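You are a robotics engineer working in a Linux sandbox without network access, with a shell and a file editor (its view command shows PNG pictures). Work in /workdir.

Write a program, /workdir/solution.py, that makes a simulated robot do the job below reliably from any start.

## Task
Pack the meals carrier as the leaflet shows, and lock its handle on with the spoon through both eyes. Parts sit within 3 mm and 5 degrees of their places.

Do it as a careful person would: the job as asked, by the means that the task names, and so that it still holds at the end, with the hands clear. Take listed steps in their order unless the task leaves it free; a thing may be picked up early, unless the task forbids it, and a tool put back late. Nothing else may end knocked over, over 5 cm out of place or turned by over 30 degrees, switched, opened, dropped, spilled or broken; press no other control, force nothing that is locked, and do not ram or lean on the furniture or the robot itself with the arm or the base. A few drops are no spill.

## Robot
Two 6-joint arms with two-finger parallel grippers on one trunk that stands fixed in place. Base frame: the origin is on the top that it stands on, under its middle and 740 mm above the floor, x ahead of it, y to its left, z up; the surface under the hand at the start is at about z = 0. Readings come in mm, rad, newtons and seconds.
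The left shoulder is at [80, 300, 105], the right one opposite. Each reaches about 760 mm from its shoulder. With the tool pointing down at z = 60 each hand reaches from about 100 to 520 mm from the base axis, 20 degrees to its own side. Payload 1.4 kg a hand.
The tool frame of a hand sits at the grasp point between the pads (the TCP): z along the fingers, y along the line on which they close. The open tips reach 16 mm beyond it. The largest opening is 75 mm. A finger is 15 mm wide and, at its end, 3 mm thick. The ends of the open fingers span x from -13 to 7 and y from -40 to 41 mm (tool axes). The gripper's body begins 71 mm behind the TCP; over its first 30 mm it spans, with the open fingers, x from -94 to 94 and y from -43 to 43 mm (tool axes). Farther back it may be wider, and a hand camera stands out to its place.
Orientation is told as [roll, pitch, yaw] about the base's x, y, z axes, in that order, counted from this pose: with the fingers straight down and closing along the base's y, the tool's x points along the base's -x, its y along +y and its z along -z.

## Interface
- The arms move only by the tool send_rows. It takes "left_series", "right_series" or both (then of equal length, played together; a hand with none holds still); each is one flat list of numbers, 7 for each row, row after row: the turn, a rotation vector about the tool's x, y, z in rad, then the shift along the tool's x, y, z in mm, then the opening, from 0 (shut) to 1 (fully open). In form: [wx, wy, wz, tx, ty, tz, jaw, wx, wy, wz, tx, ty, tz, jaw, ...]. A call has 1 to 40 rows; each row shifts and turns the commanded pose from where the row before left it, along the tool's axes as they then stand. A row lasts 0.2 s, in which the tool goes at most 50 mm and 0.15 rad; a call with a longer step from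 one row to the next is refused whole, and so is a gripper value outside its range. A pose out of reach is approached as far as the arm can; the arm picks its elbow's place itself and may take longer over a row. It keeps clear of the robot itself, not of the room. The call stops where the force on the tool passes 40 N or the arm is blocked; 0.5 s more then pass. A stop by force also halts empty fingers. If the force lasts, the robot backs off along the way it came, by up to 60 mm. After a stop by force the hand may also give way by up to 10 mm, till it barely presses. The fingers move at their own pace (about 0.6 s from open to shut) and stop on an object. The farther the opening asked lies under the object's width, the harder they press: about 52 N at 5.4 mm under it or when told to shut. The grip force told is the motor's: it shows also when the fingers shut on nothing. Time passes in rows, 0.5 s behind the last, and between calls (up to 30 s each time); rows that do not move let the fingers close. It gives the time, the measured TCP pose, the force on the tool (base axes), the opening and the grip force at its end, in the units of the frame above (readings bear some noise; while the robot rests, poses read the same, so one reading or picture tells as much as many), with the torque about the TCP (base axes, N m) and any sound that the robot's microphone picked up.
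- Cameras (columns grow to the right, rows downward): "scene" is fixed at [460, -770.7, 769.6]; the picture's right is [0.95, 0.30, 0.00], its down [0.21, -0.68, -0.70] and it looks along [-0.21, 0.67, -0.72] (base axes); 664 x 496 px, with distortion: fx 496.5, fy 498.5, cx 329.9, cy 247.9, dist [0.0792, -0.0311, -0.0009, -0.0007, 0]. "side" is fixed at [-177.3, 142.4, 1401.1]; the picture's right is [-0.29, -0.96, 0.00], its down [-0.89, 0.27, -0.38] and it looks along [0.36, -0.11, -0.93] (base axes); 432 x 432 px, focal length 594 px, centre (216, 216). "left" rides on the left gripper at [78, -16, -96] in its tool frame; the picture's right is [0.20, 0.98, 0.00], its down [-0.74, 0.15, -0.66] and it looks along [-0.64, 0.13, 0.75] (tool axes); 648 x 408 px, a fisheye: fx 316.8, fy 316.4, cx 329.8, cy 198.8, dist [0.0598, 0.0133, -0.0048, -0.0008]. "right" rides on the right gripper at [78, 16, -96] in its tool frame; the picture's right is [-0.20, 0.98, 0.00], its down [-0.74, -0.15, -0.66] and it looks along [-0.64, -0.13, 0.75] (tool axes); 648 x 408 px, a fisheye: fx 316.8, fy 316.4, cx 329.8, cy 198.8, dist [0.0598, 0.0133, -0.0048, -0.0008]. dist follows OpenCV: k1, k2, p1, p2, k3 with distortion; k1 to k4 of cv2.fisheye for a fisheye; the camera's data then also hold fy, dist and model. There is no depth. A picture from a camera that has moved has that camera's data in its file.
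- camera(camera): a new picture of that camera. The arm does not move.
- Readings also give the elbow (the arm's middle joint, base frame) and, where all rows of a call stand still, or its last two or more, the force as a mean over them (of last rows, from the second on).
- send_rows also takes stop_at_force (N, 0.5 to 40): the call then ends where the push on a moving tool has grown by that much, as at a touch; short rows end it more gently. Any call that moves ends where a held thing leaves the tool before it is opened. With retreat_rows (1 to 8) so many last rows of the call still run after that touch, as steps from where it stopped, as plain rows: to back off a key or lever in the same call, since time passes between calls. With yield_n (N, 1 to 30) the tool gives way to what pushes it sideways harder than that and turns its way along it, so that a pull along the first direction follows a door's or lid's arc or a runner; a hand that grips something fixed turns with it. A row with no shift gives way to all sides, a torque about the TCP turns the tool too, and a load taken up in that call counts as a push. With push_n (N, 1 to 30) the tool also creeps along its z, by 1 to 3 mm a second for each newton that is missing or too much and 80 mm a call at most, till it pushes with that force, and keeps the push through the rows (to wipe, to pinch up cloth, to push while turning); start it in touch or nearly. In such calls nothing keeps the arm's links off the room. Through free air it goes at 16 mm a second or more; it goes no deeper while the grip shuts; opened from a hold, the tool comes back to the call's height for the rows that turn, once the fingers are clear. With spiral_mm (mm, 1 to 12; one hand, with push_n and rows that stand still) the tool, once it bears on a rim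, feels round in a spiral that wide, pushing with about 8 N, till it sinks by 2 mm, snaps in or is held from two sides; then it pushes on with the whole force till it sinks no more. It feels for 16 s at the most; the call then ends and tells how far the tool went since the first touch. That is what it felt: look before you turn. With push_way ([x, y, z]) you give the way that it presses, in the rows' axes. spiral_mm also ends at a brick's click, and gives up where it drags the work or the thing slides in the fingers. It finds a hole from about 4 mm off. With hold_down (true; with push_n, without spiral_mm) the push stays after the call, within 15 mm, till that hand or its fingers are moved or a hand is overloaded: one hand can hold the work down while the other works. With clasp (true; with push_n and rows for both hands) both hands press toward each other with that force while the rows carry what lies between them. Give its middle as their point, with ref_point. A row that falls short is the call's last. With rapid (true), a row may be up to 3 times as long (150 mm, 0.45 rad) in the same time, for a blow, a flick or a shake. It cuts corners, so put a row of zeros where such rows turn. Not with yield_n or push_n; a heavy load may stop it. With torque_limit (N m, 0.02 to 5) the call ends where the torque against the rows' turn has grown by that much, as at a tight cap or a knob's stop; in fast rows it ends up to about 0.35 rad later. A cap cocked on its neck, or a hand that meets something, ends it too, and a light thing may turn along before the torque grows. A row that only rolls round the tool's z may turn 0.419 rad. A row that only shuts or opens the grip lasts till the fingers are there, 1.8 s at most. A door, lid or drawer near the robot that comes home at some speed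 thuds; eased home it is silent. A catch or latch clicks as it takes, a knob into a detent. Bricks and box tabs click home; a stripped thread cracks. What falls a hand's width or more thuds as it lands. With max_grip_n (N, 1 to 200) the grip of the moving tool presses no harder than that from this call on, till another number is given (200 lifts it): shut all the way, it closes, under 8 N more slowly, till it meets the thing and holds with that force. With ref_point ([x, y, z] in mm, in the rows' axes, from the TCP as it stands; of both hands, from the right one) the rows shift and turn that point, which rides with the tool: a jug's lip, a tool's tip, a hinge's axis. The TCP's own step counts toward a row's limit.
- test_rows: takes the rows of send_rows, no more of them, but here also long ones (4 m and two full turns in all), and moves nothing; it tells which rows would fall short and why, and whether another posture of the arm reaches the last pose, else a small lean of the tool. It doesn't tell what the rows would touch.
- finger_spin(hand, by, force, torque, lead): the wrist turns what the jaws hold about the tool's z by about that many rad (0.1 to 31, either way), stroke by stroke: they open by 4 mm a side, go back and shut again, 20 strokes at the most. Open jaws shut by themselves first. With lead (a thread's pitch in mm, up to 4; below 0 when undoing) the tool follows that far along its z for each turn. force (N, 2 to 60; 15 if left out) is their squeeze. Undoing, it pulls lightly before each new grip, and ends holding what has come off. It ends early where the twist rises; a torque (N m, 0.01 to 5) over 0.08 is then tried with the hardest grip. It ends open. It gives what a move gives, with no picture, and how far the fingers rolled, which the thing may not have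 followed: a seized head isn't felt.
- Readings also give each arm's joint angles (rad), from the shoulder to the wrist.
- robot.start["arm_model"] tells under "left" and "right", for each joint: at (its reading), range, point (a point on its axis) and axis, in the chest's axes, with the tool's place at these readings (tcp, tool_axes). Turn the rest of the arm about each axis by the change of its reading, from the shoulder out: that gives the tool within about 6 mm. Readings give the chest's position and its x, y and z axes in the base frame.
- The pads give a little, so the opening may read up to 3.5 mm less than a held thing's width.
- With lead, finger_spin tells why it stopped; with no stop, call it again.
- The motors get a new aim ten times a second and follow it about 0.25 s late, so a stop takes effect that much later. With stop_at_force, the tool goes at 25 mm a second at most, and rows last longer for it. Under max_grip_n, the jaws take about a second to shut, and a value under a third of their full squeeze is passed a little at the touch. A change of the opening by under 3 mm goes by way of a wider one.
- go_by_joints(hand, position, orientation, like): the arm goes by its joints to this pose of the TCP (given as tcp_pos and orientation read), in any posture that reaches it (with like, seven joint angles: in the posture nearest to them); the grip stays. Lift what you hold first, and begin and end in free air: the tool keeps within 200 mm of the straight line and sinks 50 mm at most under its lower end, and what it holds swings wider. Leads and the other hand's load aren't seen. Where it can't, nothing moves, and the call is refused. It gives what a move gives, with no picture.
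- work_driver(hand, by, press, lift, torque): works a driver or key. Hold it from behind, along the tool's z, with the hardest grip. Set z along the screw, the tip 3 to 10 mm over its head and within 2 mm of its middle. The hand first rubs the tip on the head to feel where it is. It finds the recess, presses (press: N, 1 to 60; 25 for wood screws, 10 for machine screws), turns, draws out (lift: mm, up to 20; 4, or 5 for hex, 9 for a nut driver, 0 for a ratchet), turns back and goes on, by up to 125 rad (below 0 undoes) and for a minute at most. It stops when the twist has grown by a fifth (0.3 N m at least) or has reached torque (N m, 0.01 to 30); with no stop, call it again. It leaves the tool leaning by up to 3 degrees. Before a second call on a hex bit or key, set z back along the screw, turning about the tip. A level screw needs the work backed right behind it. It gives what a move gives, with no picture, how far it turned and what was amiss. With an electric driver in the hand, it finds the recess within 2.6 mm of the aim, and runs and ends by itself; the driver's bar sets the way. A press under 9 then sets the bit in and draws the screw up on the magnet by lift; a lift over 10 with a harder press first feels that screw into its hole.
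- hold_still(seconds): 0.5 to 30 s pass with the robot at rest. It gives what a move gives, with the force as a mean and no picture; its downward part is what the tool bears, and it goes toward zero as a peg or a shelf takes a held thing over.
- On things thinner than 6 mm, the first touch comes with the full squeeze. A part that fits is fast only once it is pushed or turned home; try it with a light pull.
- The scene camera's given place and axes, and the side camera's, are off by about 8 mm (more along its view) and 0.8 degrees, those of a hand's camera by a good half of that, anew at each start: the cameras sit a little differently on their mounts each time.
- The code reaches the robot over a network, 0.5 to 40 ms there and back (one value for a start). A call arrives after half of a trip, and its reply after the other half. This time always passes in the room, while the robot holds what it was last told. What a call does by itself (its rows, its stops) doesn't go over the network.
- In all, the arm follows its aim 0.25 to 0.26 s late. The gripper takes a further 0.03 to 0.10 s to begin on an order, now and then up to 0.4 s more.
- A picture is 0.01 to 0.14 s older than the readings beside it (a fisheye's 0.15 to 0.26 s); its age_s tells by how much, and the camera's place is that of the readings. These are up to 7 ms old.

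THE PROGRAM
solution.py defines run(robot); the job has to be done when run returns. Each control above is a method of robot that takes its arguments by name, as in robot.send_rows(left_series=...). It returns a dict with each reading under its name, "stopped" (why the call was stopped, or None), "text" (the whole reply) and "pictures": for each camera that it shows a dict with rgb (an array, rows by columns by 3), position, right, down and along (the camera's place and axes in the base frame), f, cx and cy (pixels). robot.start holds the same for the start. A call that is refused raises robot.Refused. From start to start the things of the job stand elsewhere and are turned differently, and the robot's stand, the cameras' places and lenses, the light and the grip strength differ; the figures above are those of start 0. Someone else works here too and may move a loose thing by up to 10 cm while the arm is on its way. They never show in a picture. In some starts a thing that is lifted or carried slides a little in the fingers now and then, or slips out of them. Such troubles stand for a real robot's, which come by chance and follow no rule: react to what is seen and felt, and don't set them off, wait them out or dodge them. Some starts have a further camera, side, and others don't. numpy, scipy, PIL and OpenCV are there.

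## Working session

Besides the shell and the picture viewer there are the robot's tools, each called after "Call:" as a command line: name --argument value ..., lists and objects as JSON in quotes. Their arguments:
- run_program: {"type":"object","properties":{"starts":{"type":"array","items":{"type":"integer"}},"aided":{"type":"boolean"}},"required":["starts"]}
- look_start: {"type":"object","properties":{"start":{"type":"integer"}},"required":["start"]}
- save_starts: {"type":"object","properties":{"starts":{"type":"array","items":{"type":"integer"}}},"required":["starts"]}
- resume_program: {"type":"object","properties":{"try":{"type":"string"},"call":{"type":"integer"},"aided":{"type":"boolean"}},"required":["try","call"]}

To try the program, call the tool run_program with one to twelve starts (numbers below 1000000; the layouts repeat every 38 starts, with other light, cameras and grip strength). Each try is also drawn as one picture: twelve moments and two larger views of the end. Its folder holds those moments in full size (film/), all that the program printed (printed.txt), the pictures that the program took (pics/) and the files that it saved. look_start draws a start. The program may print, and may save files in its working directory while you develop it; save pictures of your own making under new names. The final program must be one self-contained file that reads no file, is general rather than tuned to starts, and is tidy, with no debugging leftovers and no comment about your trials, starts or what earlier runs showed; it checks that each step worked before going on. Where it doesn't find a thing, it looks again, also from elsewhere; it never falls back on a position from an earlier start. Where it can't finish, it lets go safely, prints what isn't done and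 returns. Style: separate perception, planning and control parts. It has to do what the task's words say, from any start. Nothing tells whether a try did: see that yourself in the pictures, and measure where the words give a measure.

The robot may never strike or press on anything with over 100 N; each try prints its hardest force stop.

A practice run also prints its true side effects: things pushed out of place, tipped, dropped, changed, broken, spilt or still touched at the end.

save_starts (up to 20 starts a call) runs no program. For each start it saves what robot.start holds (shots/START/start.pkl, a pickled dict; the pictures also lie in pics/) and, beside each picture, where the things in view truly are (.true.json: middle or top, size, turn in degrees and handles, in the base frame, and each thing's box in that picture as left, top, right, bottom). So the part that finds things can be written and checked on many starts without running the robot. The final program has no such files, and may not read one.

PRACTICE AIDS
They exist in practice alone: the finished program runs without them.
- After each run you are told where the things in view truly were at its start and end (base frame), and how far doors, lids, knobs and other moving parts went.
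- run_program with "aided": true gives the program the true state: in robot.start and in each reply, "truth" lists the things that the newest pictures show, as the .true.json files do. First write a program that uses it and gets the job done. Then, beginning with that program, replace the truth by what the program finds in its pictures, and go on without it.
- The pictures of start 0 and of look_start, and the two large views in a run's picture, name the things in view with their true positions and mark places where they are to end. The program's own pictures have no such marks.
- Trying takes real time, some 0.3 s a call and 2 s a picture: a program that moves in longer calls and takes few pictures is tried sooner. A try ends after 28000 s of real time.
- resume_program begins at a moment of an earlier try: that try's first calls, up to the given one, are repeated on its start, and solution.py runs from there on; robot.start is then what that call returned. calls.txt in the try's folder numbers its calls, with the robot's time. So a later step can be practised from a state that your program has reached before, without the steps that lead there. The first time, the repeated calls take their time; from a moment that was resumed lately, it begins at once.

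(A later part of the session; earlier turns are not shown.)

```bash
cd /workdir && cat src/54_layout.py src/52_grasps.py
```

```text
# =============================================================================
# Planning: where the frame should stand, and what has to make room for it
# =============================================================================

MOVE_COST = 1.2  # of one more pick and set-down, against the awkwardness of a way
EASY = 4.5
# Let go at the lesser tilts, a part tips onto its foot; at the others it has to be taken up once more.
TILT_COSTS = {0.3: 4, 0.6: 5, 0.85: 7, 1.1: 10, 1.57: 14, 1.85: 15}
ELBOW_ROOM = 16.0
SHARED_REACH = np.array([(180, -200), (481, 301)])  # corners of where both hands can work
Site = namedtuple("Site", "place blockers crowding rank")


def table_gaps(belief, name, places):
    """For each other thing, the gap that a part would leave to it at each of these places."""
    distances = {"robot": cdist(places[:, :2], [(0, 0)] + [arm_base(hand)[:2] for hand in HANDS]).min(1) - 70}
    for other in belief.things:
        if other != name and belief.parent[other] is None and (name, other) != ("spoon", "rest"):
            to_other = inverse(belief.pose(other))
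            distances[other] = np.min([SHAPES[other].distance(apply(to_other, places + z * UP)) for z in (3, 7, 25)], 0)
    return {other: distance - SHAPES[name].radius for other, distance in distances.items()}


def is_free(belief, name, place):
    shadow = apply(place, np.vstack([SHAPES[name].points[::3], (0, 0, 0)])) * (1, 1, 0)
    return np.min(list(table_gaps(belief, name, shadow).values())) + SHAPES[name].radius > ELBOW_ROOM / 2


def spread_out(places, costs, apart):
    """Indices of the cheapest places that lie apart from each other."""
    chosen = []
    for k in np.argsort(costs)[:np.isfinite(costs).sum()]:
        if not chosen or np.linalg.norm(places[chosen] - places[k], axis=1).min() > apart:
            chosen.append(k)
    return chosen


def free_spots(belief, name, site=None):
    """Poses at which a part may stand for a while, near ones first, all clear of a site for the frame."""
    if name == "spoon":
        return [belief.pose("rest") @ turn for turn in turns("rest")]
    here = belief.pose(name)
    places = grid(np.array([(150, belief.room.right + 90), (531, belief.room.left - 90)]), 15).reshape(-1, 3)
    gaps = np.min(list(table_gaps(belief, name, places).values()), 0)
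    costs = np.linalg.norm(places - here[:3, 3], axis=1) + 4 * np.maximum(0, 45 - gaps)
    if site is not None:
        gaps = np.minimum(gaps, np.linalg.norm(places - site[:3, 3], axis=1) - SHAPES[name].radius - 95)
    chosen = spread_out(places, np.where(gaps > ELBOW_ROOM, costs, np.inf), 55)
    yaws = yaw_of(here) + np.radians([0, 30, -30, 60, -60, 90] if SHAPES[name].symmetry else [0])
    return [pose(rot_z(yaw), places[k]) for k in chosen[:14] for yaw in yaws]


def cheapest_spot(belief, name, picks, spots, worst=np.inf):
    """The least cost of a transfer to one of these spots, and that spot."""
    least, best = np.inf, belief.pose(name)
    for spot, detour in zip(spots, np.linspace(0, 0.7, len(spots))):
        transfer = plan_transfer(belief, name, spot, picks, min(least, worst) - detour)
        if transfer.pick and has_path(belief, name, transfer):
            least, best = detour + transfer.cost, spot
    return least, best


def leaning_spots(belief, name, spots):
    """The spots as they are, then groups of ever more tilted poses on some of them; each group with its cost."""
    yield 0.0, spots
    rolls, headings = (0, np.pi / 2) if SHAPES[name].symmetry else (0,), np.radians(range(0, 360, 40))
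    for tilt, cost in TILT_COSTS.items() if name != "spoon" else ():
        poses = []
        for spot, roll, heading in itertools.product(spots[::1 + len(spots) // 8], rolls, headings):
            R = rot_z(heading) @ rot_y(tilt) @ rot_z(roll)
            points = SHAPES[name].fallen[:, :3] @ R.T
            poses.append(spot @ pose(R, -np.r_[points[:, :2].mean(0), points[:, 2].min()]))
        yield cost, [T for T in poses if is_free(belief, name, T)]


def plan_righting(belief, name):
    """A pose on a free spot, as upright as can be, to which one transfer brings a part that is askew, or None."""
    picks, best, least = plan_picks(belief, name)[:40], None, np.inf
    for extra, spots in leaning_spots(belief, name, free_spots(belief, name, upright(belief.pose(name), 0))):
        cost, spot = cheapest_spot(belief, name, picks, spots, least - extra)
        if cost + extra < least:
            best, least = spot, cost + extra
    return best


def plan_parking(belief, name):
    """An easy way down to a free spot for a part that is in the fingers, as upright as can be, or None."""
    best, least = None, np.inf
    for extra, spots in leaning_spots(belief, name, free_spots(belief, name)):
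        for spot, detour in zip(spots, np.linspace(extra, extra + 0.7, len(spots))):
            way, cost = plan_delivery(belief, name, spot, least - detour) if detour < least else (None, np.inf)
            if way:
                best, least = way, cost + detour
    return best


def plan_stopover(belief, name, place=None):
    """Where to put a part down on its way, None if one transfer does better, and the cost of it all."""
    picks, stray = plan_picks(belief, name), name in belief.strays

    def passable(scene, goal):
        return not stray or plan_pick(scene, name, goal) is not None

    best, least = None, plan_transfer(belief, name, place, picks).cost if passable(belief, place) else np.inf
    if least > EASY and (name != "spoon" or stray) and belief.parent[name] is None:
        for spot in free_spots(belief, name):
            cost, scene = MOVE_COST + plan_transfer(belief, name, spot, picks).cost, belief.with_thing(name, spot)
            if cost < least - 1:
                cost += plan_transfer(scene, name, place).cost
                if cost < least and passable(belief, spot) and passable(scene, place):
                    best, least = spot, cost
                if least < EASY:
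                    break
    return best, least


def plan_clearing(belief, site, blockers):
    """The moves, each a name and a pose, that bring the frame to a site; their costs; and the scene after them."""
    moves, costs = [], []
    for name in blockers:
        cost, spot = cheapest_spot(belief, name, plan_picks(belief, name), free_spots(belief, name, site))
        moves, costs, belief = moves + [(name, spot)], costs + [cost], belief.with_thing(name, spot)
    stopover, cost = plan_stopover(belief, "frame", site)
    moves += [("frame", place) for place in (stopover, site) if place is not None]
    return moves, costs + [cost], belief.with_thing("frame", site)


def packing_costs(belief):
    """How awkward each part is to pack with the frame where it stands."""
    for name in PACKING_ORDER:
        yield min(20.0, plan_stopover(belief, name)[1])
        belief = belief.with_thing(name, seat_of(belief, name), "frame")


def frame_sites(belief):
    """Poses for the frame at which the handle and the spoon can be fitted, the most promising first."""
    bare = belief.imagine()
    for name in PARTS[:-2]:
        bare.forget(name)
    picks = {name: plan_picks(bare, name) for name in ("spoon", "handle")}
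    places = grid(SHARED_REACH, 10).reshape(-1, 3)
    gaps = table_gaps(belief, "frame", places)
    crowding = np.zeros(len(places))
    for name, gap in gaps.items():
        removal = 1.5 * MOVE_COST if name in PACKING_ORDER[:-1] else np.inf
        crowding += np.where(gap > ELBOW_ROOM, 1.5 * np.maximum(0, 1 - gap / 60) ** 2, removal)
    sites = []
    for k in spread_out(places, crowding, 38) if picks["spoon"] else []:
        reach, options = places[k] - arm_base(picks["spoon"][0].hand), []
        for turn in (-0.4, -0.15, 0.1, 0.35, 0.7):
            site = pose(rot_z(np.arctan2(reach[1], reach[0]) + turn), places[k])
            scene = bare.with_thing("frame", site)
            cost = plan_transfer(scene, "spoon", picks=picks["spoon"]).cost
            if cost < np.inf:
                options.append((cost + min(EASY, plan_transfer(scene, "handle", picks=picks["handle"]).cost), site))
        if options:
            cost, site = min(options, key=lambda option: option[0])
            blockers = [name for name, gap in gaps.items() if gap[k] <= ELBOW_ROOM]
            sites.append(Site(site, blockers, crowding[k], cost + crowding[k]))
    return sorted(sites, key=lambda site: site.rank)


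def plan_layout(belief, reluctance):
    """The moves after which the frame stands, and is turned, so that the hands can do every step."""
    costs = list(packing_costs(belief))
    best, least = [], np.linalg.norm(costs) + sum(costs[-2:]) - reluctance * MOVE_COST
    DEV.site(least, [], costs)  # DEV
    for count, site in enumerate(frame_sites(belief)[:20]):
        if least < 4 + 1.2 * count or least < site.rank + 1.5:
            break
        moves, costs, scene = plan_clearing(belief, site.place, site.blockers)
        for cost in packing_costs(scene):
            costs.append(cost)
            if site.rank + np.linalg.norm(costs) > least:
                break
        else:
            total = site.crowding + np.linalg.norm(costs) + sum(costs[-2:])
            DEV.site(total, moves, costs)  # DEV
            if total < least:
                best, least = moves, total
    return best
# =============================================================================
# Planning: how each part is gripped, and its way into the frame
# =============================================================================

# grip: the tool's pose in the part's axes; width: of what the pads hold; opening: while they come down on it;
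# slews: turns about the upright by which the hand may also be off.
Grasp = namedtuple("Grasp", "grip width opening cost slews", defaults=[()])
Pick = namedtuple("Pick", "hand grasp way cost")
Transfer = namedtuple("Transfer", "pick delivery cost")
# Coming from start, a point of the moving thing has to be within the tolerance at pose before it goes on to beyond.
Gate = namedtuple("Gate", "start pose beyond point tolerance")
PAD_MIDDLE = np.array([-3.0, 0.0, 6.0])
CARRY_HEIGHT = 78.0
PRESS = 1.5  # how far a part is sent beyond what it is to stand on
SEAT_HEIGHT = {"rice tin": 5.0, "dal tin": 47.0, "curry tin": 89.0, "empty tin": 131.0, "cup": 136.0,
               "lid": 173.0, "handle": 197.0, "spoon": (EYE_BOTTOM + EYE_TOP - SPOON_BOTTOM - SPOON_TOP) / 2}
STANDS_ON = {"dal tin": "rice tin", "curry tin": "dal tin", "empty tin": "curry tin",
             "cup": "empty tin", "lid": "empty tin"}
LANDMARKS = {**{name: [below] for name, below in STANDS_ON.items()},
             "rice tin": [], "handle": ["lid"], "spoon": ["lid", "handle"]}
SPOON_PLAY = (EYE_TOP - EYE_BOTTOM - SPOON_TOP + SPOON_BOTTOM) / 2
SPOON_SEAT = 19.0  # how far the spoon's middle stays from the carrier's axis
SLEWS = (-0.12, 0.12, -0.24, 0.24, -0.36, 0.36)
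SPOON_RUN_ON = 0.7  # how far the trailing arm takes it on while it is let go


def grip_pose(x, y, tip_height, heading, lean, bank):
    """A tool pose that leans forward along its heading and banks to its side."""
    upright = rot_y(-lean) @ FINGERS_DOWN
    height = tip_height + 16 * np.cos(lean) + 7 * abs(np.sin(lean)) + (upright @ PAD_MIDDLE)[2]
    return pose(rot_z(heading) @ rot_x(bank) @ upright, (x, y, height)) @ shift(*-PAD_MIDDLE)


def grasp_family(spots, width, opening, leans=range(4, 53, 8), banks=(0,), slews=(), lean_cost=4, bank_cost=1, cost=0):
    angles = np.radians(list(itertools.product(leans, banks)))
    family = [Grasp(grip_pose(*spot, lean, bank), width, opening,
                    cost + lean_cost * (lean - 0.33) ** 2 + bank_cost * bank**2, slews)
              for spot in spots for lean, bank in angles]
    return sorted(family, key=lambda grasp: grasp.cost)


# Tins are pinched at the rim, the frame at an upright, the lid at its knob, the spoon at its bowl.
GRASPS = {
    **dict.fromkeys(TINS, grasp_family([(0, y, 28, 0) for y in (50.8, -50.8)], 3, 30)),
    "frame": (grasp_family([(58.6, 0, 186, a) for a in (np.pi / 2, -np.pi / 2)], 3, 34, range(-50, 81, 10),
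                           lean_cost=0.5)
              + grasp_family([(58.6, 0, 186, a) for a in (0, np.pi)], 20, 50, range(0, 61, 10), lean_cost=0.5, cost=1)),
    "cup": grasp_family([(0, 0, 11, 0)], 47.6, 70),
    "lid": grasp_family([(0, 0, 10, 0)], 36, 60),
    "handle": grasp_family([(0, 0, 39, np.pi / 2)], 16, 46, banks=range(-36, 37, 12)),
    "spoon": (grasp_family([(SPOON_BOWL, 0, 14, np.pi)], 29, 52, range(-12, 53, 8), (-7, 0, 7), SLEWS, bank_cost=50)
              + grasp_family([(SPOON_BOWL, 0, 21.5, np.pi)], 29, 52, slews=SLEWS, cost=1.2)),
}


def pinches(name, spots, closing, width, opening, cost=1.0):
    """Grasps from all around a closing line through each spot, but for those at which the hand would meet the part."""
    edges, grasps = SHAPES[name].fallen, []
    axes = np.roll(np.eye(3), "yzx".index(closing), 0)
    flips = (0, np.pi) if np.array(spots)[:, :2].any() else (0,)
    for spot, flip, roll in itertools.product(spots, flips, np.radians(range(0, 360, 10))):
        grip = pose(axes @ rot_z(flip) @ rot_y(roll), spot) @ shift(*-PAD_MIDDLE)
        points = apply(inverse(grip), edges[:, :3])
        points[:, 1] = np.abs(points[:, 1])
        distances = [FINGER.distance(points - (0, gap / 2, 0)) for gap in (width + 20, opening)]
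        if (np.min([*distances, RAIL.distance(points) - 5], 0) > np.abs(edges[:, 6])).all():
            grasps.append(Grasp(grip, width, opening, cost))
    return grasps


# Further grasps for a part that leans, lies or has got to an awkward place.
SPARE_GRASPS = {
    **dict.fromkeys(TINS, pinches("empty tin", [(0, 50.8, 39)], "y", 3, 30)),
    "frame": pinches("frame", [(58.6, 0, 115), (58.6, 0, 155)], "x", 3, 34),
    "cup": (pinches("cup", [(0, 0, 6), (0, 0, 13.5)], "y", 44.5, 70)
            + grasp_family([(0, y, 21, 0) for y in (23.3, -23.3)], 2, 16, range(-20, 61, 10), cost=4)),
    "lid": pinches("lid", [(0, 0, 23)], "y", 36, 60),
    "handle": (pinches("handle", [(0, y, 52) for y in (-10, 10)], "x", 16, 44)
               + pinches("handle", [(48, 0, 1.5)], "y", 32, 56)
               + pinches("handle", [(40, y, 1.5) for y in (-8, 8)], "z", 3, 26, cost=2)
               + grasp_family([(0, 0, 39, np.pi / 2)], 16, 28, range(-20, 21, 10), (-60, -48, 48, 60), cost=2)),
    "spoon": grasp_family([(20, 0, 22.5, a) for a in (0, np.pi)], 9, 30, range(-12, 53, 8), cost=1),
}


def turns(name):
    """The turns about its axis that leave a part as it is."""
    return [pose(rot_z(a)) for a in np.arange(0, 2 * np.pi - 0.01, SHAPES[name].symmetry or np.radians(10))]


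def hooks(tool):
    """Whether a hand is banked so far that its lower finger lies under what it grips."""
    return abs(tool[2, 1]) > 0.68


def lifted(T, grip, height):
    """A pose so far above another. Where the part leans or the hand hooks, it goes up and back along the pads."""
    _, closing, along = (T @ grip)[:3, :3].T
    slanted = tilt_of(T) > LEVEL or hooks(T @ grip)
    return pose(p=height * unit(UP - (closing[2] * closing + 0.7 * along) * slanted)) @ T


def table_ways(name, place, grip, slews=()):
    """Ways down to a place on the table. Neither finger should come to lie under a part that leans."""
    heights = ((0, CARRY_HEIGHT), (0.7, 48)) if name == "frame" else ((0, CARRY_HEIGHT),)
    slopes = [(abs((place @ turn @ grip)[2, 1]) * (tilt_of(place) > LEVEL), turn) for turn in turns(name)]
    options = [(8 * slope**2, turn) for slope, turn in slopes if SHAPES[name].symmetry or slope < 0.3]
    pads = apply(grip, PAD_MIDDLE)
    options += [(30 * slew**2, pose(rot_z(slew), pads) @ pose(p=-pads)) for slew in slews]
    return [(cost + extra, [lifted(place @ turn, grip, height), place @ turn])
            for cost, turn in options for extra, height in heights]


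def seat_of(belief, name):
    """A part's seat in the frame's axes: midway between the axis and the middle of the tin that bears it."""
    below = STANDS_ON.get(name)
    middle = belief.local[below][:2, 3] / 2 if belief.parent.get(below) == "frame" else (0, 0)
    return shift(SPOON_SEAT, 0, SEAT_HEIGHT[name]) if name == "spoon" else shift(*middle, SEAT_HEIGHT[name])


def way_in(name, frame, end, grip):
    """The way to a pose in the frame: the spoon along the eyes, tins between the uprights, the rest from above."""
    if name == "spoon":
        stops = [end @ shift(STRAP_OUTSIDE + 20 - SPOON_TIP - abs(end[0, 3]))]
    elif name in TINS:
        above = shift(z=max(34, CARRY_HEIGHT - end[2, 3])) @ end
        stops = [shift(y=100 * np.sign((end @ grip)[1, 3])) @ above, above]
    else:
        stops = [shift(z=max(16, STRAP_TOP + 16 - end[2, 3])) @ end]
    return [frame @ T for T in stops + [end]]


def delivery_ways(belief, name, grip, place):
    """Ways to a place on the table, or to the part's seat if there is no place."""
    if place is not None:
        return table_ways(name, place, grip)
    frame, seat = belief.pose("frame"), seat_of(belief, name)
    ends = [turn @ seat for turn in turns("frame")] if name == "spoon" else [seat @ turn for turn in turns(name)]
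    return [(0, way_in(name, frame, end, grip)) for end in ends if not hooks(end @ grip)]


def gate_before(end, way, before, tolerance, past=0.0, point=(0, 0, 0), run_up=14):
    """A gate so far before the end of a straight way, which goes on so far past the end, or with None stops there."""
    start, at, beyond = (None if far is None else pose(p=way * far) @ end for far in (-before - run_up, -before, past))
    return Gate(start, at, beyond, np.array(point, float), np.array(tolerance))


def regate(gate, blocks):
    """Where a level way was blocked in spite of the pictures, it is tried higher and lower in turn."""
    way = unit((gate.pose - gate.start)[:3, 3])
    lift = shift(z=(0, 1.5, -1.5, 3, -3)[blocks % 5] * (1 - abs(way[2])))
    return gate._replace(start=lift @ gate.start, pose=lift @ gate.pose, beyond=lift @ gate.beyond)


def gate_error(gate, T):
    """How far a pose is from meeting a gate, as a share of what may be."""
    way, miss = unit((gate.pose - gate.start)[:3, 3]), apply(T, gate.point) - apply(gate.pose, gate.point)
    DEV.gate(miss, gap_between(T, gate.pose)[1])  # DEV
    return max(np.linalg.norm((miss - miss @ way * way) / gate.tolerance), abs(miss @ way) / 3,
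               gap_between(T, gate.pose)[1] / (0.02 + 0.01 * gate.tolerance.min()))


def passages(name, stops, base):
    """The gates on a part's way to the table or into the frame, in groups that one viewpoint can watch."""
    end = stops[-1]
    if base is None:
        return [[gate_before(end, -UP, 8, 3.0, PRESS)]]
    if name == "spoon":
        way, tip, eye = -end[:3, 0], (SPOON_TIP, 0, SPOON_TOP), (2.4, 2.4, 1.2)
        near, far = (x + 3.5 - SPOON_TIP - SPOON_SEAT for x in (STRAP_OUTSIDE, -STRAP_INSIDE))
        return [[gate_before(end, way, near, eye, 17 - near, tip, 21)],
                [gate_before(end, way, far, eye, 17 - far, tip, 21),
                 gate_before(end, way, 7, 4.0, -SPOON_RUN_ON, tip, far - 24)]]
    if name in TINS:
        between = gate_before(stops[1], unit((stops[1] - stops[0])[:3, 3]), 36, (2.5, 2.5, 5))
        return [[between, gate_before(end, -UP, 8, 2.0, PRESS)]]
    over_straps = STRAP_TOP + 3 - end[2, 3]
    passing = {"cup": [], "lid": [gate_before(end, -UP, over_straps, 2.2, -21)],
               "handle": [gate_before(end, -UP, over_straps, (1.0, 2.0, 1.0), -11)]}[name]
    seating = gate_before(end, -UP, 7 if name == "lid" else 4, 2.2, PRESS, run_up=7 if name == "handle" else 14)
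    return [passing + [seating]]


def seat_error(belief, name):
    """How far a part is from its seat, and the cup also from the middle of its tin, as a share of what may be."""
    T = belief.relation("frame", name)[0]
    middles = [(SPOON_SEAT * np.sign(T[0, 0]), 0) if name == "spoon" else (0, 0)]
    middles += [belief.local["empty tin"][:2, 3]] if name == "cup" else []
    aside = np.linalg.norm(apply(T, SPOON_TOP * UP * (name == "spoon"))[:2] - np.array(middles), axis=1).max()
    turn = wrap(yaw_of(T), np.pi) if SHAPES[name].symmetry else 0
    most_rise, most_tilt = {"spoon": (8, 0.5), "cup": (2.8, 0.085), "handle": (2.8, 0.085)}.get(name, (2.8, 0.055))
    return max(aside / 3, abs(T[2, 3] - SEAT_HEIGHT[name]) / most_rise, tilt_of(T) / most_tilt, abs(turn) / 0.085)


def plan_picks(belief, name):
    """The best way to a part for each hand and grasp that can take it, the least awkward first."""
    picks, awkward = [], name in belief.askew or name in belief.strays and belief.parent[name] is None
    for hand, grasp in itertools.product(HANDS, GRASPS[name] + (SPARE_GRASPS[name] if awkward else [])):
        space = Space(belief.imagine(**{OTHER[hand]: HOME}), hand, (grasp.width, opening_for(belief, name, grasp)))
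        if belief.parent[name] == "frame":
            ends = [belief.local[name] @ turn for turn in turns(name)]
            ways = [(0, way_in(name, belief.pose("frame"), end, grasp.grip)) for end in ends]
        else:
            ways = table_ways(name, belief.pose(name), grasp.grip, grasp.slews)
        way, cost = space.best_way(ways, grasp.grip, [name])
        if way:
            wrist_sag = sag(hand, belief.joints_for(hand, way[-1] @ grasp.grip), name, inverse(grasp.grip))[3:]
            picks.append(Pick(hand, grasp, way, cost + grasp.cost + 150 * max(0, np.linalg.norm(wrist_sag) - 0.06)))
    return sorted(picks, key=lambda pick: pick.cost)


def leeway(name):
    """By how much the fingers open to let go: little inside the cup's tin, much to rise past the handle's bar."""
    return {"cup": 9, "handle": 30}.get(name, 18)


def opening_for(belief, name, grasp):
    return grasp.width + leeway(name) if belief.parent[name] == "frame" else grasp.opening


def after_pick(belief, name, pick):
    """The space of the hand that has lifted a part."""
    q = belief.joints_for(pick.hand, pick.way[0] @ pick.grasp.grip)
    scene = belief.imagine(**{pick.hand: q, OTHER[pick.hand]: HOME})
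    scene = scene.with_thing(name, inverse(pick.grasp.grip), pick.hand)
    return Space(scene, pick.hand, (pick.grasp.width, pick.grasp.width + leeway(name)))


def plan_transfer(belief, name, place=None, picks=None, worst=np.inf):
    """The pick and the delivery that best bring a part to a place on the table, or else to its seat."""
    best = Transfer(None, None, np.inf)
    for pick in plan_picks(belief, name) if picks is None else picks:
        if pick.cost < worst:
            ways = delivery_ways(belief, name, pick.grasp.grip, place)
            way, cost = after_pick(belief, name, pick).best_way(ways, pick.grasp.grip, [], worst - pick.cost)
            if way:
                best = Transfer(pick, way, pick.cost + cost)
                worst = best.cost
    return best


def has_path(belief, name, transfer):
    """Whether the hand that has lifted a part can travel on to its delivery."""
    pick, delivery, _ = transfer
    return after_pick(belief, name, pick).reaches(belief.joints_for(pick.hand, delivery[0] @ pick.grasp.grip))


def plan_pick(belief, name, place):
    """The pick of the best transfer that has a path, or None."""
    picks = plan_picks(belief, name)
    for _ in range(5):
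        pick, _, _ = transfer = plan_transfer(belief, name, place, picks)
        if pick is None or has_path(belief, name, transfer):
            return pick
        tool = pick.way[-1] @ pick.grasp.grip
        picks = [other for other in picks
                 if other.hand != pick.hand or gap_between(other.way[-1] @ other.grasp.grip, tool)[1] > 0.3]
    return None


def plan_delivery(belief, name, place, worst=np.inf):
    """The best way, and its cost, for a part as it now sits in the fingers; no way if it has no path."""
    hand, grip = belief.parent[name], inverse(belief.local[name])
    space = Space(belief.imagine(**{OTHER[hand]: HOME}), hand, (belief.gap[hand], belief.gap[hand] + leeway(name)))
    way, cost = space.best_way(delivery_ways(belief, name, grip, place), grip, [], worst)
    return (way, cost) if way and space.reaches(belief.joints_for(hand, way[0] @ grip)) else (None, np.inf)
```

```bash
cd /workdir && cat src/70_job.py; cat dev/t.py dev/t2.py
```

```text
# =============================================================================
# Control: looking, picking and delivering with both arms
# =============================================================================

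TIPPING = 0.2  # what is let go at a greater tilt has to be found anew


class Crew:
    """The two arms with their cameras. Every step is checked, and raises a Setback if it has not worked."""

    def __init__(self, robot):
        self.robot = robot
        self.belief = Belief(read_arms(robot.start))
        self.arms = {hand: Arm(robot, self.belief, hand) for hand in HANDS}
        self.lens = Picture(robot.start["pictures"]["left"])  # to foresee what a picture will show
        self.hold = None  # how the last part lay in the fingers when they closed
        self.attempts = 0  # at gates, since then

    def travel(self, hand, q, margin=TRAVEL_MARGIN):
        arm = self.arms[hand]
        arm.anchor()
        if np.abs(q - arm.posture).max() > 0.01:
            arm.follow(Space(self.belief, hand).path(q, margin))

    def go_home(self, hand):
        """Where the way home is barred, the other arm makes way if it can, and this one may pass things closer."""
        try:
            self.travel(hand, HOME)
        except NoPath:
            with contextlib.suppress(NoPath):
                self.travel(OTHER[hand], Space(self.belief, OTHER[hand]).aside(), TRAVEL_MARGIN / 2)
            self.travel(hand, HOME, TRAVEL_MARGIN / 2)
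        if self.arms[hand].opening < FULL_GAP:
            self.arms[hand].set_opening(FULL_GAP)

    def clear_hands(self):
        """Take the free hands up and home; gives these hands."""
        hands = [hand for hand in HANDS if not self.belief.held_by(hand)]
        for hand in hands:
            self.arms[hand].follow(Space(self.belief, hand).way_up(), rest=0)
        for hand in hands:
            self.go_home(hand)
        return hands

    # ---- looking ----

    def snap(self, hand):
        reply = self.robot.camera(camera=hand)
        return View(hand, Picture(reply["pictures"][hand]), self.belief.readings)

    def check(self, hands, names, others=()):
        """Look with these hands. The named things have to show where they should be, the others not to be gone."""
        belief, views = self.belief, [self.snap(hand) for hand in hands]
        for name in names:
            admit_disturbance(belief, name, 0.12)
        for name in sorted(dict.fromkeys([*names, *others]), key=lambda name: belief.parent[name] in HANDS):
            parent = belief.parent[name]
            seen = observe(belief, views, name, loose=name in names or parent != "frame")
            if seen is False and parent != "frame" or name in names and not seen:
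                if parent is None:
                    belief.forget(name)
                raise Setback(f"the {name} does not show where it should be")

    def watch(self, hand, stations, names, others):
        """As check, with both hands, while this one goes from station to station. The last picture decides."""
        for count, q in enumerate(stations, 1):
            with contextlib.suppress(NoPath):
                self.travel(hand, q)
                if count < len(stations):
                    views = [self.snap(hand)]
                    for name in [*others, *names[::-1]]:
                        observe(self.belief, views, name, loose=False)
        self.check((OTHER[hand], hand), names, others)

    def neighbours(self, T):
        belief = self.belief
        return [name for name in belief.things
                if belief.parent[name] is None and gap_between(belief.pose(name), T)[0] < 280]

    def scan(self, corners, rounds, merits):
        """Look over a region for what is missing, from ever new places, so many a round; gives the views."""
        belief, places, covered, views = self.belief, grid(corners, 22, 25), 0, []
        hands = self.clear_hands()
        for hand in hands:
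            views.append(self.snap(hand))
            observe_fingers(belief, views[-1])
            covered += coverage(belief, hand, self.lens, places)
        for count in rounds:
            for hand in hands * count:
                with contextlib.suppress(NoPath):
                    self.travel(hand, lookout(Space(belief, hand), self.lens, places, covered))
                views.append(self.snap(hand))
                covered += coverage(belief, hand, self.lens, places)
            find_missing(belief, views, corners, merits)
            if not belief.missing:
                break
        return views

    def search(self):
        """Find what is missing: from where the hands are, then around its last place, then all over the table."""
        belief = self.belief
        if belief.room == UNSEEN_ROOM:
            views = self.scan(TABLE_CORNERS, (6, 3), (SURE, LIKELY))
            gauge(belief, views)
            find_missing(belief, views, TABLE_CORNERS, (FAIR,), askew=True)
        else:
            regions = [(TABLE_CORNERS, (5,))]
            last = np.array([belief.local[name][:2, 3] for name in belief.missing if name in belief.local])
            if len(last):
                regions.insert(0, (np.array([last.min(0) - 220, last.max(0) + 220]), (1, 2)))
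            find_missing(belief, [self.snap(hand) for hand in HANDS], regions[0][0], (SURE - 0.08,))
            for corners, rounds in regions:
                if belief.missing:
                    views = self.scan(corners, rounds, (SURE,))
                    find_missing(belief, views, corners, (FAIR,), askew=True)
                    find_missing(belief, views, corners, (LIKELY,))
        DEV.found(self)  # DEV
        lost = belief.missing
        if lost and not belief.askew:  # what lies askew may cover the rest
            for name in lost:
                self._suspect_seat(name)
            raise Setback("not found on the table: " + ", ".join(lost))
        belief.open_room()

    # ---- handling ----

    def _bring(self, hand, base, T, point=(0, 0, 0), manner=BRISK):
        """Advance till the part in the fingers, or else the tool, has this pose in a thing's axes."""
        grip = self.belief.relation(self.belief.held_by(hand) or hand, hand)[0]
        self.arms[hand].advance(self.belief.pose(base) @ T @ grip, apply(inverse(grip), point), manner)

    def _pass(self, hand, base, gate, look, arrival_error=None):
        """Creep up to a gate and go through it if the pictures show that it is met; else back off and try anew."""
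        belief, aim, blocks = self.belief, gate, 0
        for attempt in range(9):
            lenience = 1 + 0.07 * attempt
            if belief.held_by(hand) == "spoon":
                foresee_droop(belief, self.hold, self.attempts)
            self.attempts += 1
            self._bring(hand, base, aim.start, gate.point, BACK if attempt else BRISK)
            self._bring(hand, base, aim.pose, gate.point, CREEP)
            look()
            if gate_error(aim, belief.relation(base, belief.held_by(hand) or hand)[0]) > lenience**2:
                continue
            try:
                if gate.beyond is not None:
                    self._bring(hand, base, aim.beyond, gate.point, PUSH)
                if arrival_error is None or arrival_error() < lenience:
                    return
            except Blocked:
                DEV.note("  BLOCKED")  # DEV
                blocks += 1
                aim = regate(gate, blocks)
        raise Setback(f"the {hand} hand does not come into line")

    def pick(self, name, place):
        """Take a part so that it can be brought to a place, or to its seat."""
        belief, pick = self.belief, plan_pick(self.belief, name, place)
        if pick is None:
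            belief.forget(name)
            belief.strays.add(name)
            raise Setback(f"no hand can bring the {name} to its place")
        hand, grasp, arm, planned = pick.hand, pick.grasp, self.arms[pick.hand], belief.pose(name)
        stops = [inverse(planned) @ T @ grasp.grip for T in pick.way]

        def look(names, others=()):
            self.check([hand], names, others)
            if np.greater(gap_between(planned, belief.pose(name)), (20, 0.2) if arm.trail else (10, 0.12)).any():
                raise Setback(f"the {name} has moved")

        belief.tried.append((hand, belief.joints_for(hand, planned @ stops[-1])))
        self.go_home(OTHER[hand])
        arm.opening = belief.gap[hand] = opening_for(belief, name, grasp)
        self.travel(hand, belief.joints_for(hand, planned @ stops[0]))
        look([], [name] + self.neighbours(planned))
        for T in stops[:-1]:
            self._bring(hand, name, T)
            arm.mark()
        approach = gate_before(stops[-1], unit((stops[-1] - stops[-2])[:3, 3]), 0, 2.0, None)
        if belief.parent[name] == "frame":
            self._pass(hand, name, approach, lambda: look([], ["frame", name]))
        else:
            self._bring(hand, name, blend(*stops, 0.46))
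            look([], [name])
            self._pass(hand, name, approach, lambda: look([name]))
        self._grip(hand, name, grasp.width)
        arm.withdraw()
        self.check([hand], [], [name])

    def _grip(self, hand, name, width):
        belief, arm = self.belief, self.arms[hand]
        opening = arm.opening
        arm.set_opening(width + 6)
        gap = arm.set_opening(0)
        DEV.note("%s grip %.1f" % (hand, gap))  # DEV
        if gap < EMPTY_GAP or abs(gap - width) > 5:
            belief.forget(name)
            arm.set_opening(opening)
            raise Setback(f"the fingers did not close on the {name}")
        belief.attach(name, hand)
        self.hold, self.attempts = belief.local[name], 0
        belief.strays.discard(name)
        belief.loosen(name, (2, 2, 2, *((0.012, 0.025, 0.04) if name == "spoon" else [0.055] * 3)), inverse(self.hold))
        arm.bear(True)

    def deliver(self, name, place):
        """Bring the part in the fingers to a place on the table, or to its seat, and let go of it there."""
        belief, hand = self.belief, self.belief.parent[name]
        arm, base, grip = self.arms[hand], "frame" if place is None else None, inverse(belief.local[name])
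        way, _ = plan_delivery(belief, name, place)
        DEV.note("cost %.1f" % _)  # DEV
        if way is None or not (base or is_free(belief, name, place)):
            self.set_down(name)
            raise Setback(f"there was no way for the {name} as it was held")
        names, others = ([name, base], LANDMARKS[name]) if base else ([name], self.neighbours(place))
        stops = [inverse(belief.pose(base)) @ T for T in way]
        postures = [belief.joints_for(hand, T @ grip) for a, b in zip(way[:1] + way, way) for T in straight(a, b, 35)]

        def look():
            self.watch(OTHER[hand], stations, names, others)

        def arrival_error():
            look()
            DEV.note("held " + ps(belief.relation(base, name)[0]))  # DEV
            return seat_error(belief, name) / 0.58 if base else gap_between(belief.pose(name), stops[-1])[0] / 5

        belief.tried.append((hand, postures[-1]))
        self.go_home(OTHER[hand])
        self.travel(hand, postures[0])
        groups = passages(name, stops, base)
        for gates in groups:
            T = belief.pose(base) @ (gates[0].pose if name == "spoon" else stops[-1])
            space = Space(belief.imagine(**{hand: belief.joints_for(hand, T @ grip)}), OTHER[hand])
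            space.keep_off(postures)
            stations = [plan_station(belief, space, self.lens, names, apply(T, gates[-1].point), vantage)
                        for vantage in ((ABOVE, BESIDE) if base and name == "spoon" else (ASLANT,))]
            if not arm.trail:
                look()
                self._bring(hand, base, stops[0])
            for gate in gates:
                arm.mark()
                self._pass(hand, base, gate, look, arrival_error if gate is groups[-1][-1] else None)
        self.let_go(name, base)
        arm.advance(straight(arm.wanted, belief.links(hand, arm.trail[-1])[-1], 20)[0], manner=CREEP)
        arm.withdraw(1)
        look()
        arm.withdraw()

    def set_down(self, name):
        """Put the held part on a free spot, by feel. If it has no way there as it lies now, it goes as gripped."""
        belief, hand = self.belief, self.belief.parent[name]
        arm, way = self.arms[hand], plan_parking(belief, name)
        if way is None:
            belief.local[name] = self.hold
            way = plan_parking(belief, name)
        if way is None:
            raise Setback(f"there is no place to put the {name} down")
        above, down = (belief.joints_for(hand, T @ inverse(belief.local[name])) for T in way)
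        belief.tried.append((hand, down))
        self.go_home(OTHER[hand])
        self.travel(hand, above)
        self.check([hand], [], self.neighbours(way[-1]))
        arm.mark()
        with contextlib.suppress(Blocked):
            self._bring(hand, None, shift(z=-PRESS) @ way[-1], manner=CREEP)
        self.let_go(name, None)
        arm.withdraw()

    def let_go(self, name, base):
        belief, hand = self.belief, self.belief.parent[name]
        self.arms[hand].bear(False)
        belief.attach(name, base)
        belief.loosen(name, (2, 2, 3, 0.04, 0.04, 0.03))
        if base is None and tilt_of(belief.pose(name)) > TIPPING:
            belief.forget(name)
        elif base is None or name == "spoon":
            belief.stand(name, SEAT_HEIGHT[name] - SPOON_PLAY if base else 0)
        self.arms[hand].set_opening(belief.gap[hand] + leeway(name))

    def recover(self):
        """After a setback: find out what the fingers still hold, and get the hands out of tight places."""
        belief = self.belief
        for hand, arm in self.arms.items():
            name = belief.held_by(hand)
            if name and arm.set_opening(0) < EMPTY_GAP:
                belief.forget(name)
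                belief.strays.add(name)
                self._suspect_seat(name)
                arm.set_opening(18)
            arm.anchor()
            arm.withdraw()

    def _suspect_seat(self, name):
        """Expect a missing part in its seat, if it was last there or above it."""
        belief = self.belief
        if name in SEAT_HEIGHT and name in belief.local and "frame" in belief.things:
            T = inverse(belief.pose("frame")) @ belief.local[name]
            if np.linalg.norm(T[:2, 3]) < (45 if name == "spoon" else 20):
                belief.put(name, upright(T, SEAT_HEIGHT[name]), np.zeros(6), "frame")
                admit_disturbance(belief, name)

    def inspect(self, name):
        """Look at a part in the frame with each hand in turn."""
        belief = self.belief
        admit_disturbance(belief, name, 0.5)
        verdicts = []
        for hand in HANDS:
            self.go_home(OTHER[hand])
            point = apply(belief.pose(name), 20 * UP)
            self.travel(hand, plan_station(belief, Space(belief, hand), self.lens, [name, "frame"], point))
            views = [self.snap(hand)]
            observe(belief, views, "frame")
            verdicts.append(observe(belief, views, name))
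        if not any(verdicts):
            belief.forget(name)
            raise Setback(f"the {name} is not in the frame")


# =============================================================================
# The job
# =============================================================================

PATIENCE = 16  # setbacks without a part being packed


class Job:
    """Packs part after part, and starts from what it then sees after each setback."""

    def __init__(self, robot):
        self.crew = Crew(robot)
        self.belief = self.crew.belief
        self.to_pack = list(PACKING_ORDER)
        self.moves = []  # each a part with its place on the table, or with None for its seat
        self.setbacks = self.deliveries = self.layouts = 0
        self.penned = False  # whether the last step ended because an arm had no path

    @property
    def load(self):
        return self.belief.held_by("left") or self.belief.held_by("right")

    def work(self):
        while self.to_pack and self.setbacks < PATIENCE:
            try:
                self._step()
            except Setback as setback:
                print("Setback:", setback)
                self.setbacks += 1
                self.penned = isinstance(setback, NoPath)
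                self.moves = self.moves[:1] if self.load else []

    def _step(self):
        belief, crew, due = self.belief, self.crew, self.to_pack[0]
        DEV.checkpoint(self)  # DEV
        crew.recover()
        if self.penned:
            self.penned = False
            crew.clear_hands()
        layout_upset = "frame" in belief.missing and "frame" not in belief.parent.values()
        if self.load and self.setbacks > PATIENCE // 3:
            self._unload()
        covered = belief.askew or self.load and not set(belief.missing) & set(belief.local)
        if belief.missing and not covered:
            self.moves = self.moves[:1] if self.load else []
            crew.search()
        if belief.parent.get(due) == "frame":
            crew.inspect(due)
            set_anew = due in belief.strays and due != "spoon"  # in its eyes the spoon has no room to fall
            if not set_anew and self._accept(due):
                return
        if self.load and (self.deliveries >= 3 or layout_upset):
            self._unload()
        self._plan()
        name, place = self.moves[0]
        DEV.errand(name, place)  # DEV
        if not self.load:
            self.deliveries = 0
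            crew.pick(name, place)
        if place is not None and tilt_of(place) > TIPPING:
            self._unload()
            raise Setback(f"the {name} has yet to be seen upright")
        self.deliveries += 1
        crew.deliver(name, place)
        del self.moves[0], belief.tried[:]
        self.layouts += name == "frame" and not self.moves
        if place is None and not self._accept(name):
            raise Setback(f"the {name} does not sit right")

    def _unload(self):
        self.crew.set_down(self.load)
        self.moves = []

    def _plan(self):
        belief, due = self.belief, self.to_pack[0]
        if not self.moves and belief.askew:
            name = max(belief.askew, key=lambda name: belief.pose(name)[2, 3])
            spot = plan_righting(belief, name)
            if spot is None:
                belief.forget(name)
                raise Setback(f"no hand can stand the {name} up")
            self.moves = [(name, spot)]
        if not self.moves and "frame" not in belief.parent.values():
            self.moves = plan_layout(belief, reluctance=1 + 2 * self.layouts)
        if not self.moves:
            self.moves = [(due, plan_stopover(belief, due)[0])]

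    def _accept(self, name):
        """Count a part as packed if it sits well within the tolerance, or after setbacks just within it."""
        DEV.seated(self, name)  # DEV
        seated = seat_error(self.belief, name) < min(1.0, 0.82 + 0.05 * self.setbacks)
        if seated:
            self.to_pack.remove(name)
            self.setbacks = 0
        return seated

    def finish(self):
        """Put down what is still held, take the hands away and tell what is left undone."""
        crew = self.crew
        for _ in range(3):
            with contextlib.suppress(Setback):
                crew.recover()
                if self.load:
                    crew.set_down(self.load)
                crew.clear_hands()
                break
        print("Not packed: " + ", ".join(self.to_pack) if self.to_pack else "The carrier is packed and locked.")


def run(robot):
    job = Job(robot)
    try:
        job.work()
    except Exception as error:  # whatever has gone wrong, the hands still have to let go and get clear
        print("Stopped by", repr(error))
        DEV.note(traceback.format_exc())  # DEV
    job.finish()
exec(open('/workdir/dev/lib.py').read())
DEV.quiet=True
r=rundir(35,242);n='rice tin'
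b=ck(r,3);b.parent[n]=None;print(ps(b.pose(n)),b.askew,b.tried)
spot=plan_righting(b,n);print(ps(spot))
picks=plan_picks(b,n);print([(p.hand[0],round(float(p.cost),1)) for p in picks][:20])
pick,delivery,c=plan_transfer(b,n,spot,picks);print(pick.hand,c)
s=after_pick(b,n,pick);q0=s.belief.joints[pick.hand];q1=b.joints_for(pick.hand,delivery[0]@pick.grasp.grip)
N=['h','r','l','far']+[o[0] for o in s.obstacles]+['other','self']
for q in (q0,q1): print(q,round(joint_margin(q),2),s.plumb(q),{k:int(v) for k,v in zip(N,s.gaps(q)) if v<30})
print(ps(pick.way[0]))
t=time.time()
try: print(len(s.path(q1)))
except NoPath as e: print(e,time.time()-t)
exec(open('/workdir/dev/lib.py').read())
DEV.quiet=True
r=rundir(35,241);n='handle'
for k in (10,11,12,13):
    b=ck(r,k)
    # the pose at which it was found
    S=[pickle.load(open(f,'rb')) for f in sorted(glob.glob(r+'/s*.pkl'))[130:220]];c=pickle.load(open(r+'/ck%d.pkl'%k,'rb'))[3]
    s=next(s for s in S if s['call']>c and s['belief']['parent'].get(n,1) is None);b=belief_of(s);b.tried=[]
    t=time.time();picks=plan_picks(b,n);spot=plan_righting(b,n)
    print(k,ps(b.pose(n)),round(tilt_of(b.pose(n)),2),len(picks),[(p.hand[0],p.grasp.width,round(np.degrees(np.arctan2(p.grasp.grip[0,2],p.grasp.grip[2,2]))),round(float(p.cost),1)) for p in picks[:40:4]],'->',spot is not None and round(tilt_of(spot),2),'%.0fs'%(time.time()-t))
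```

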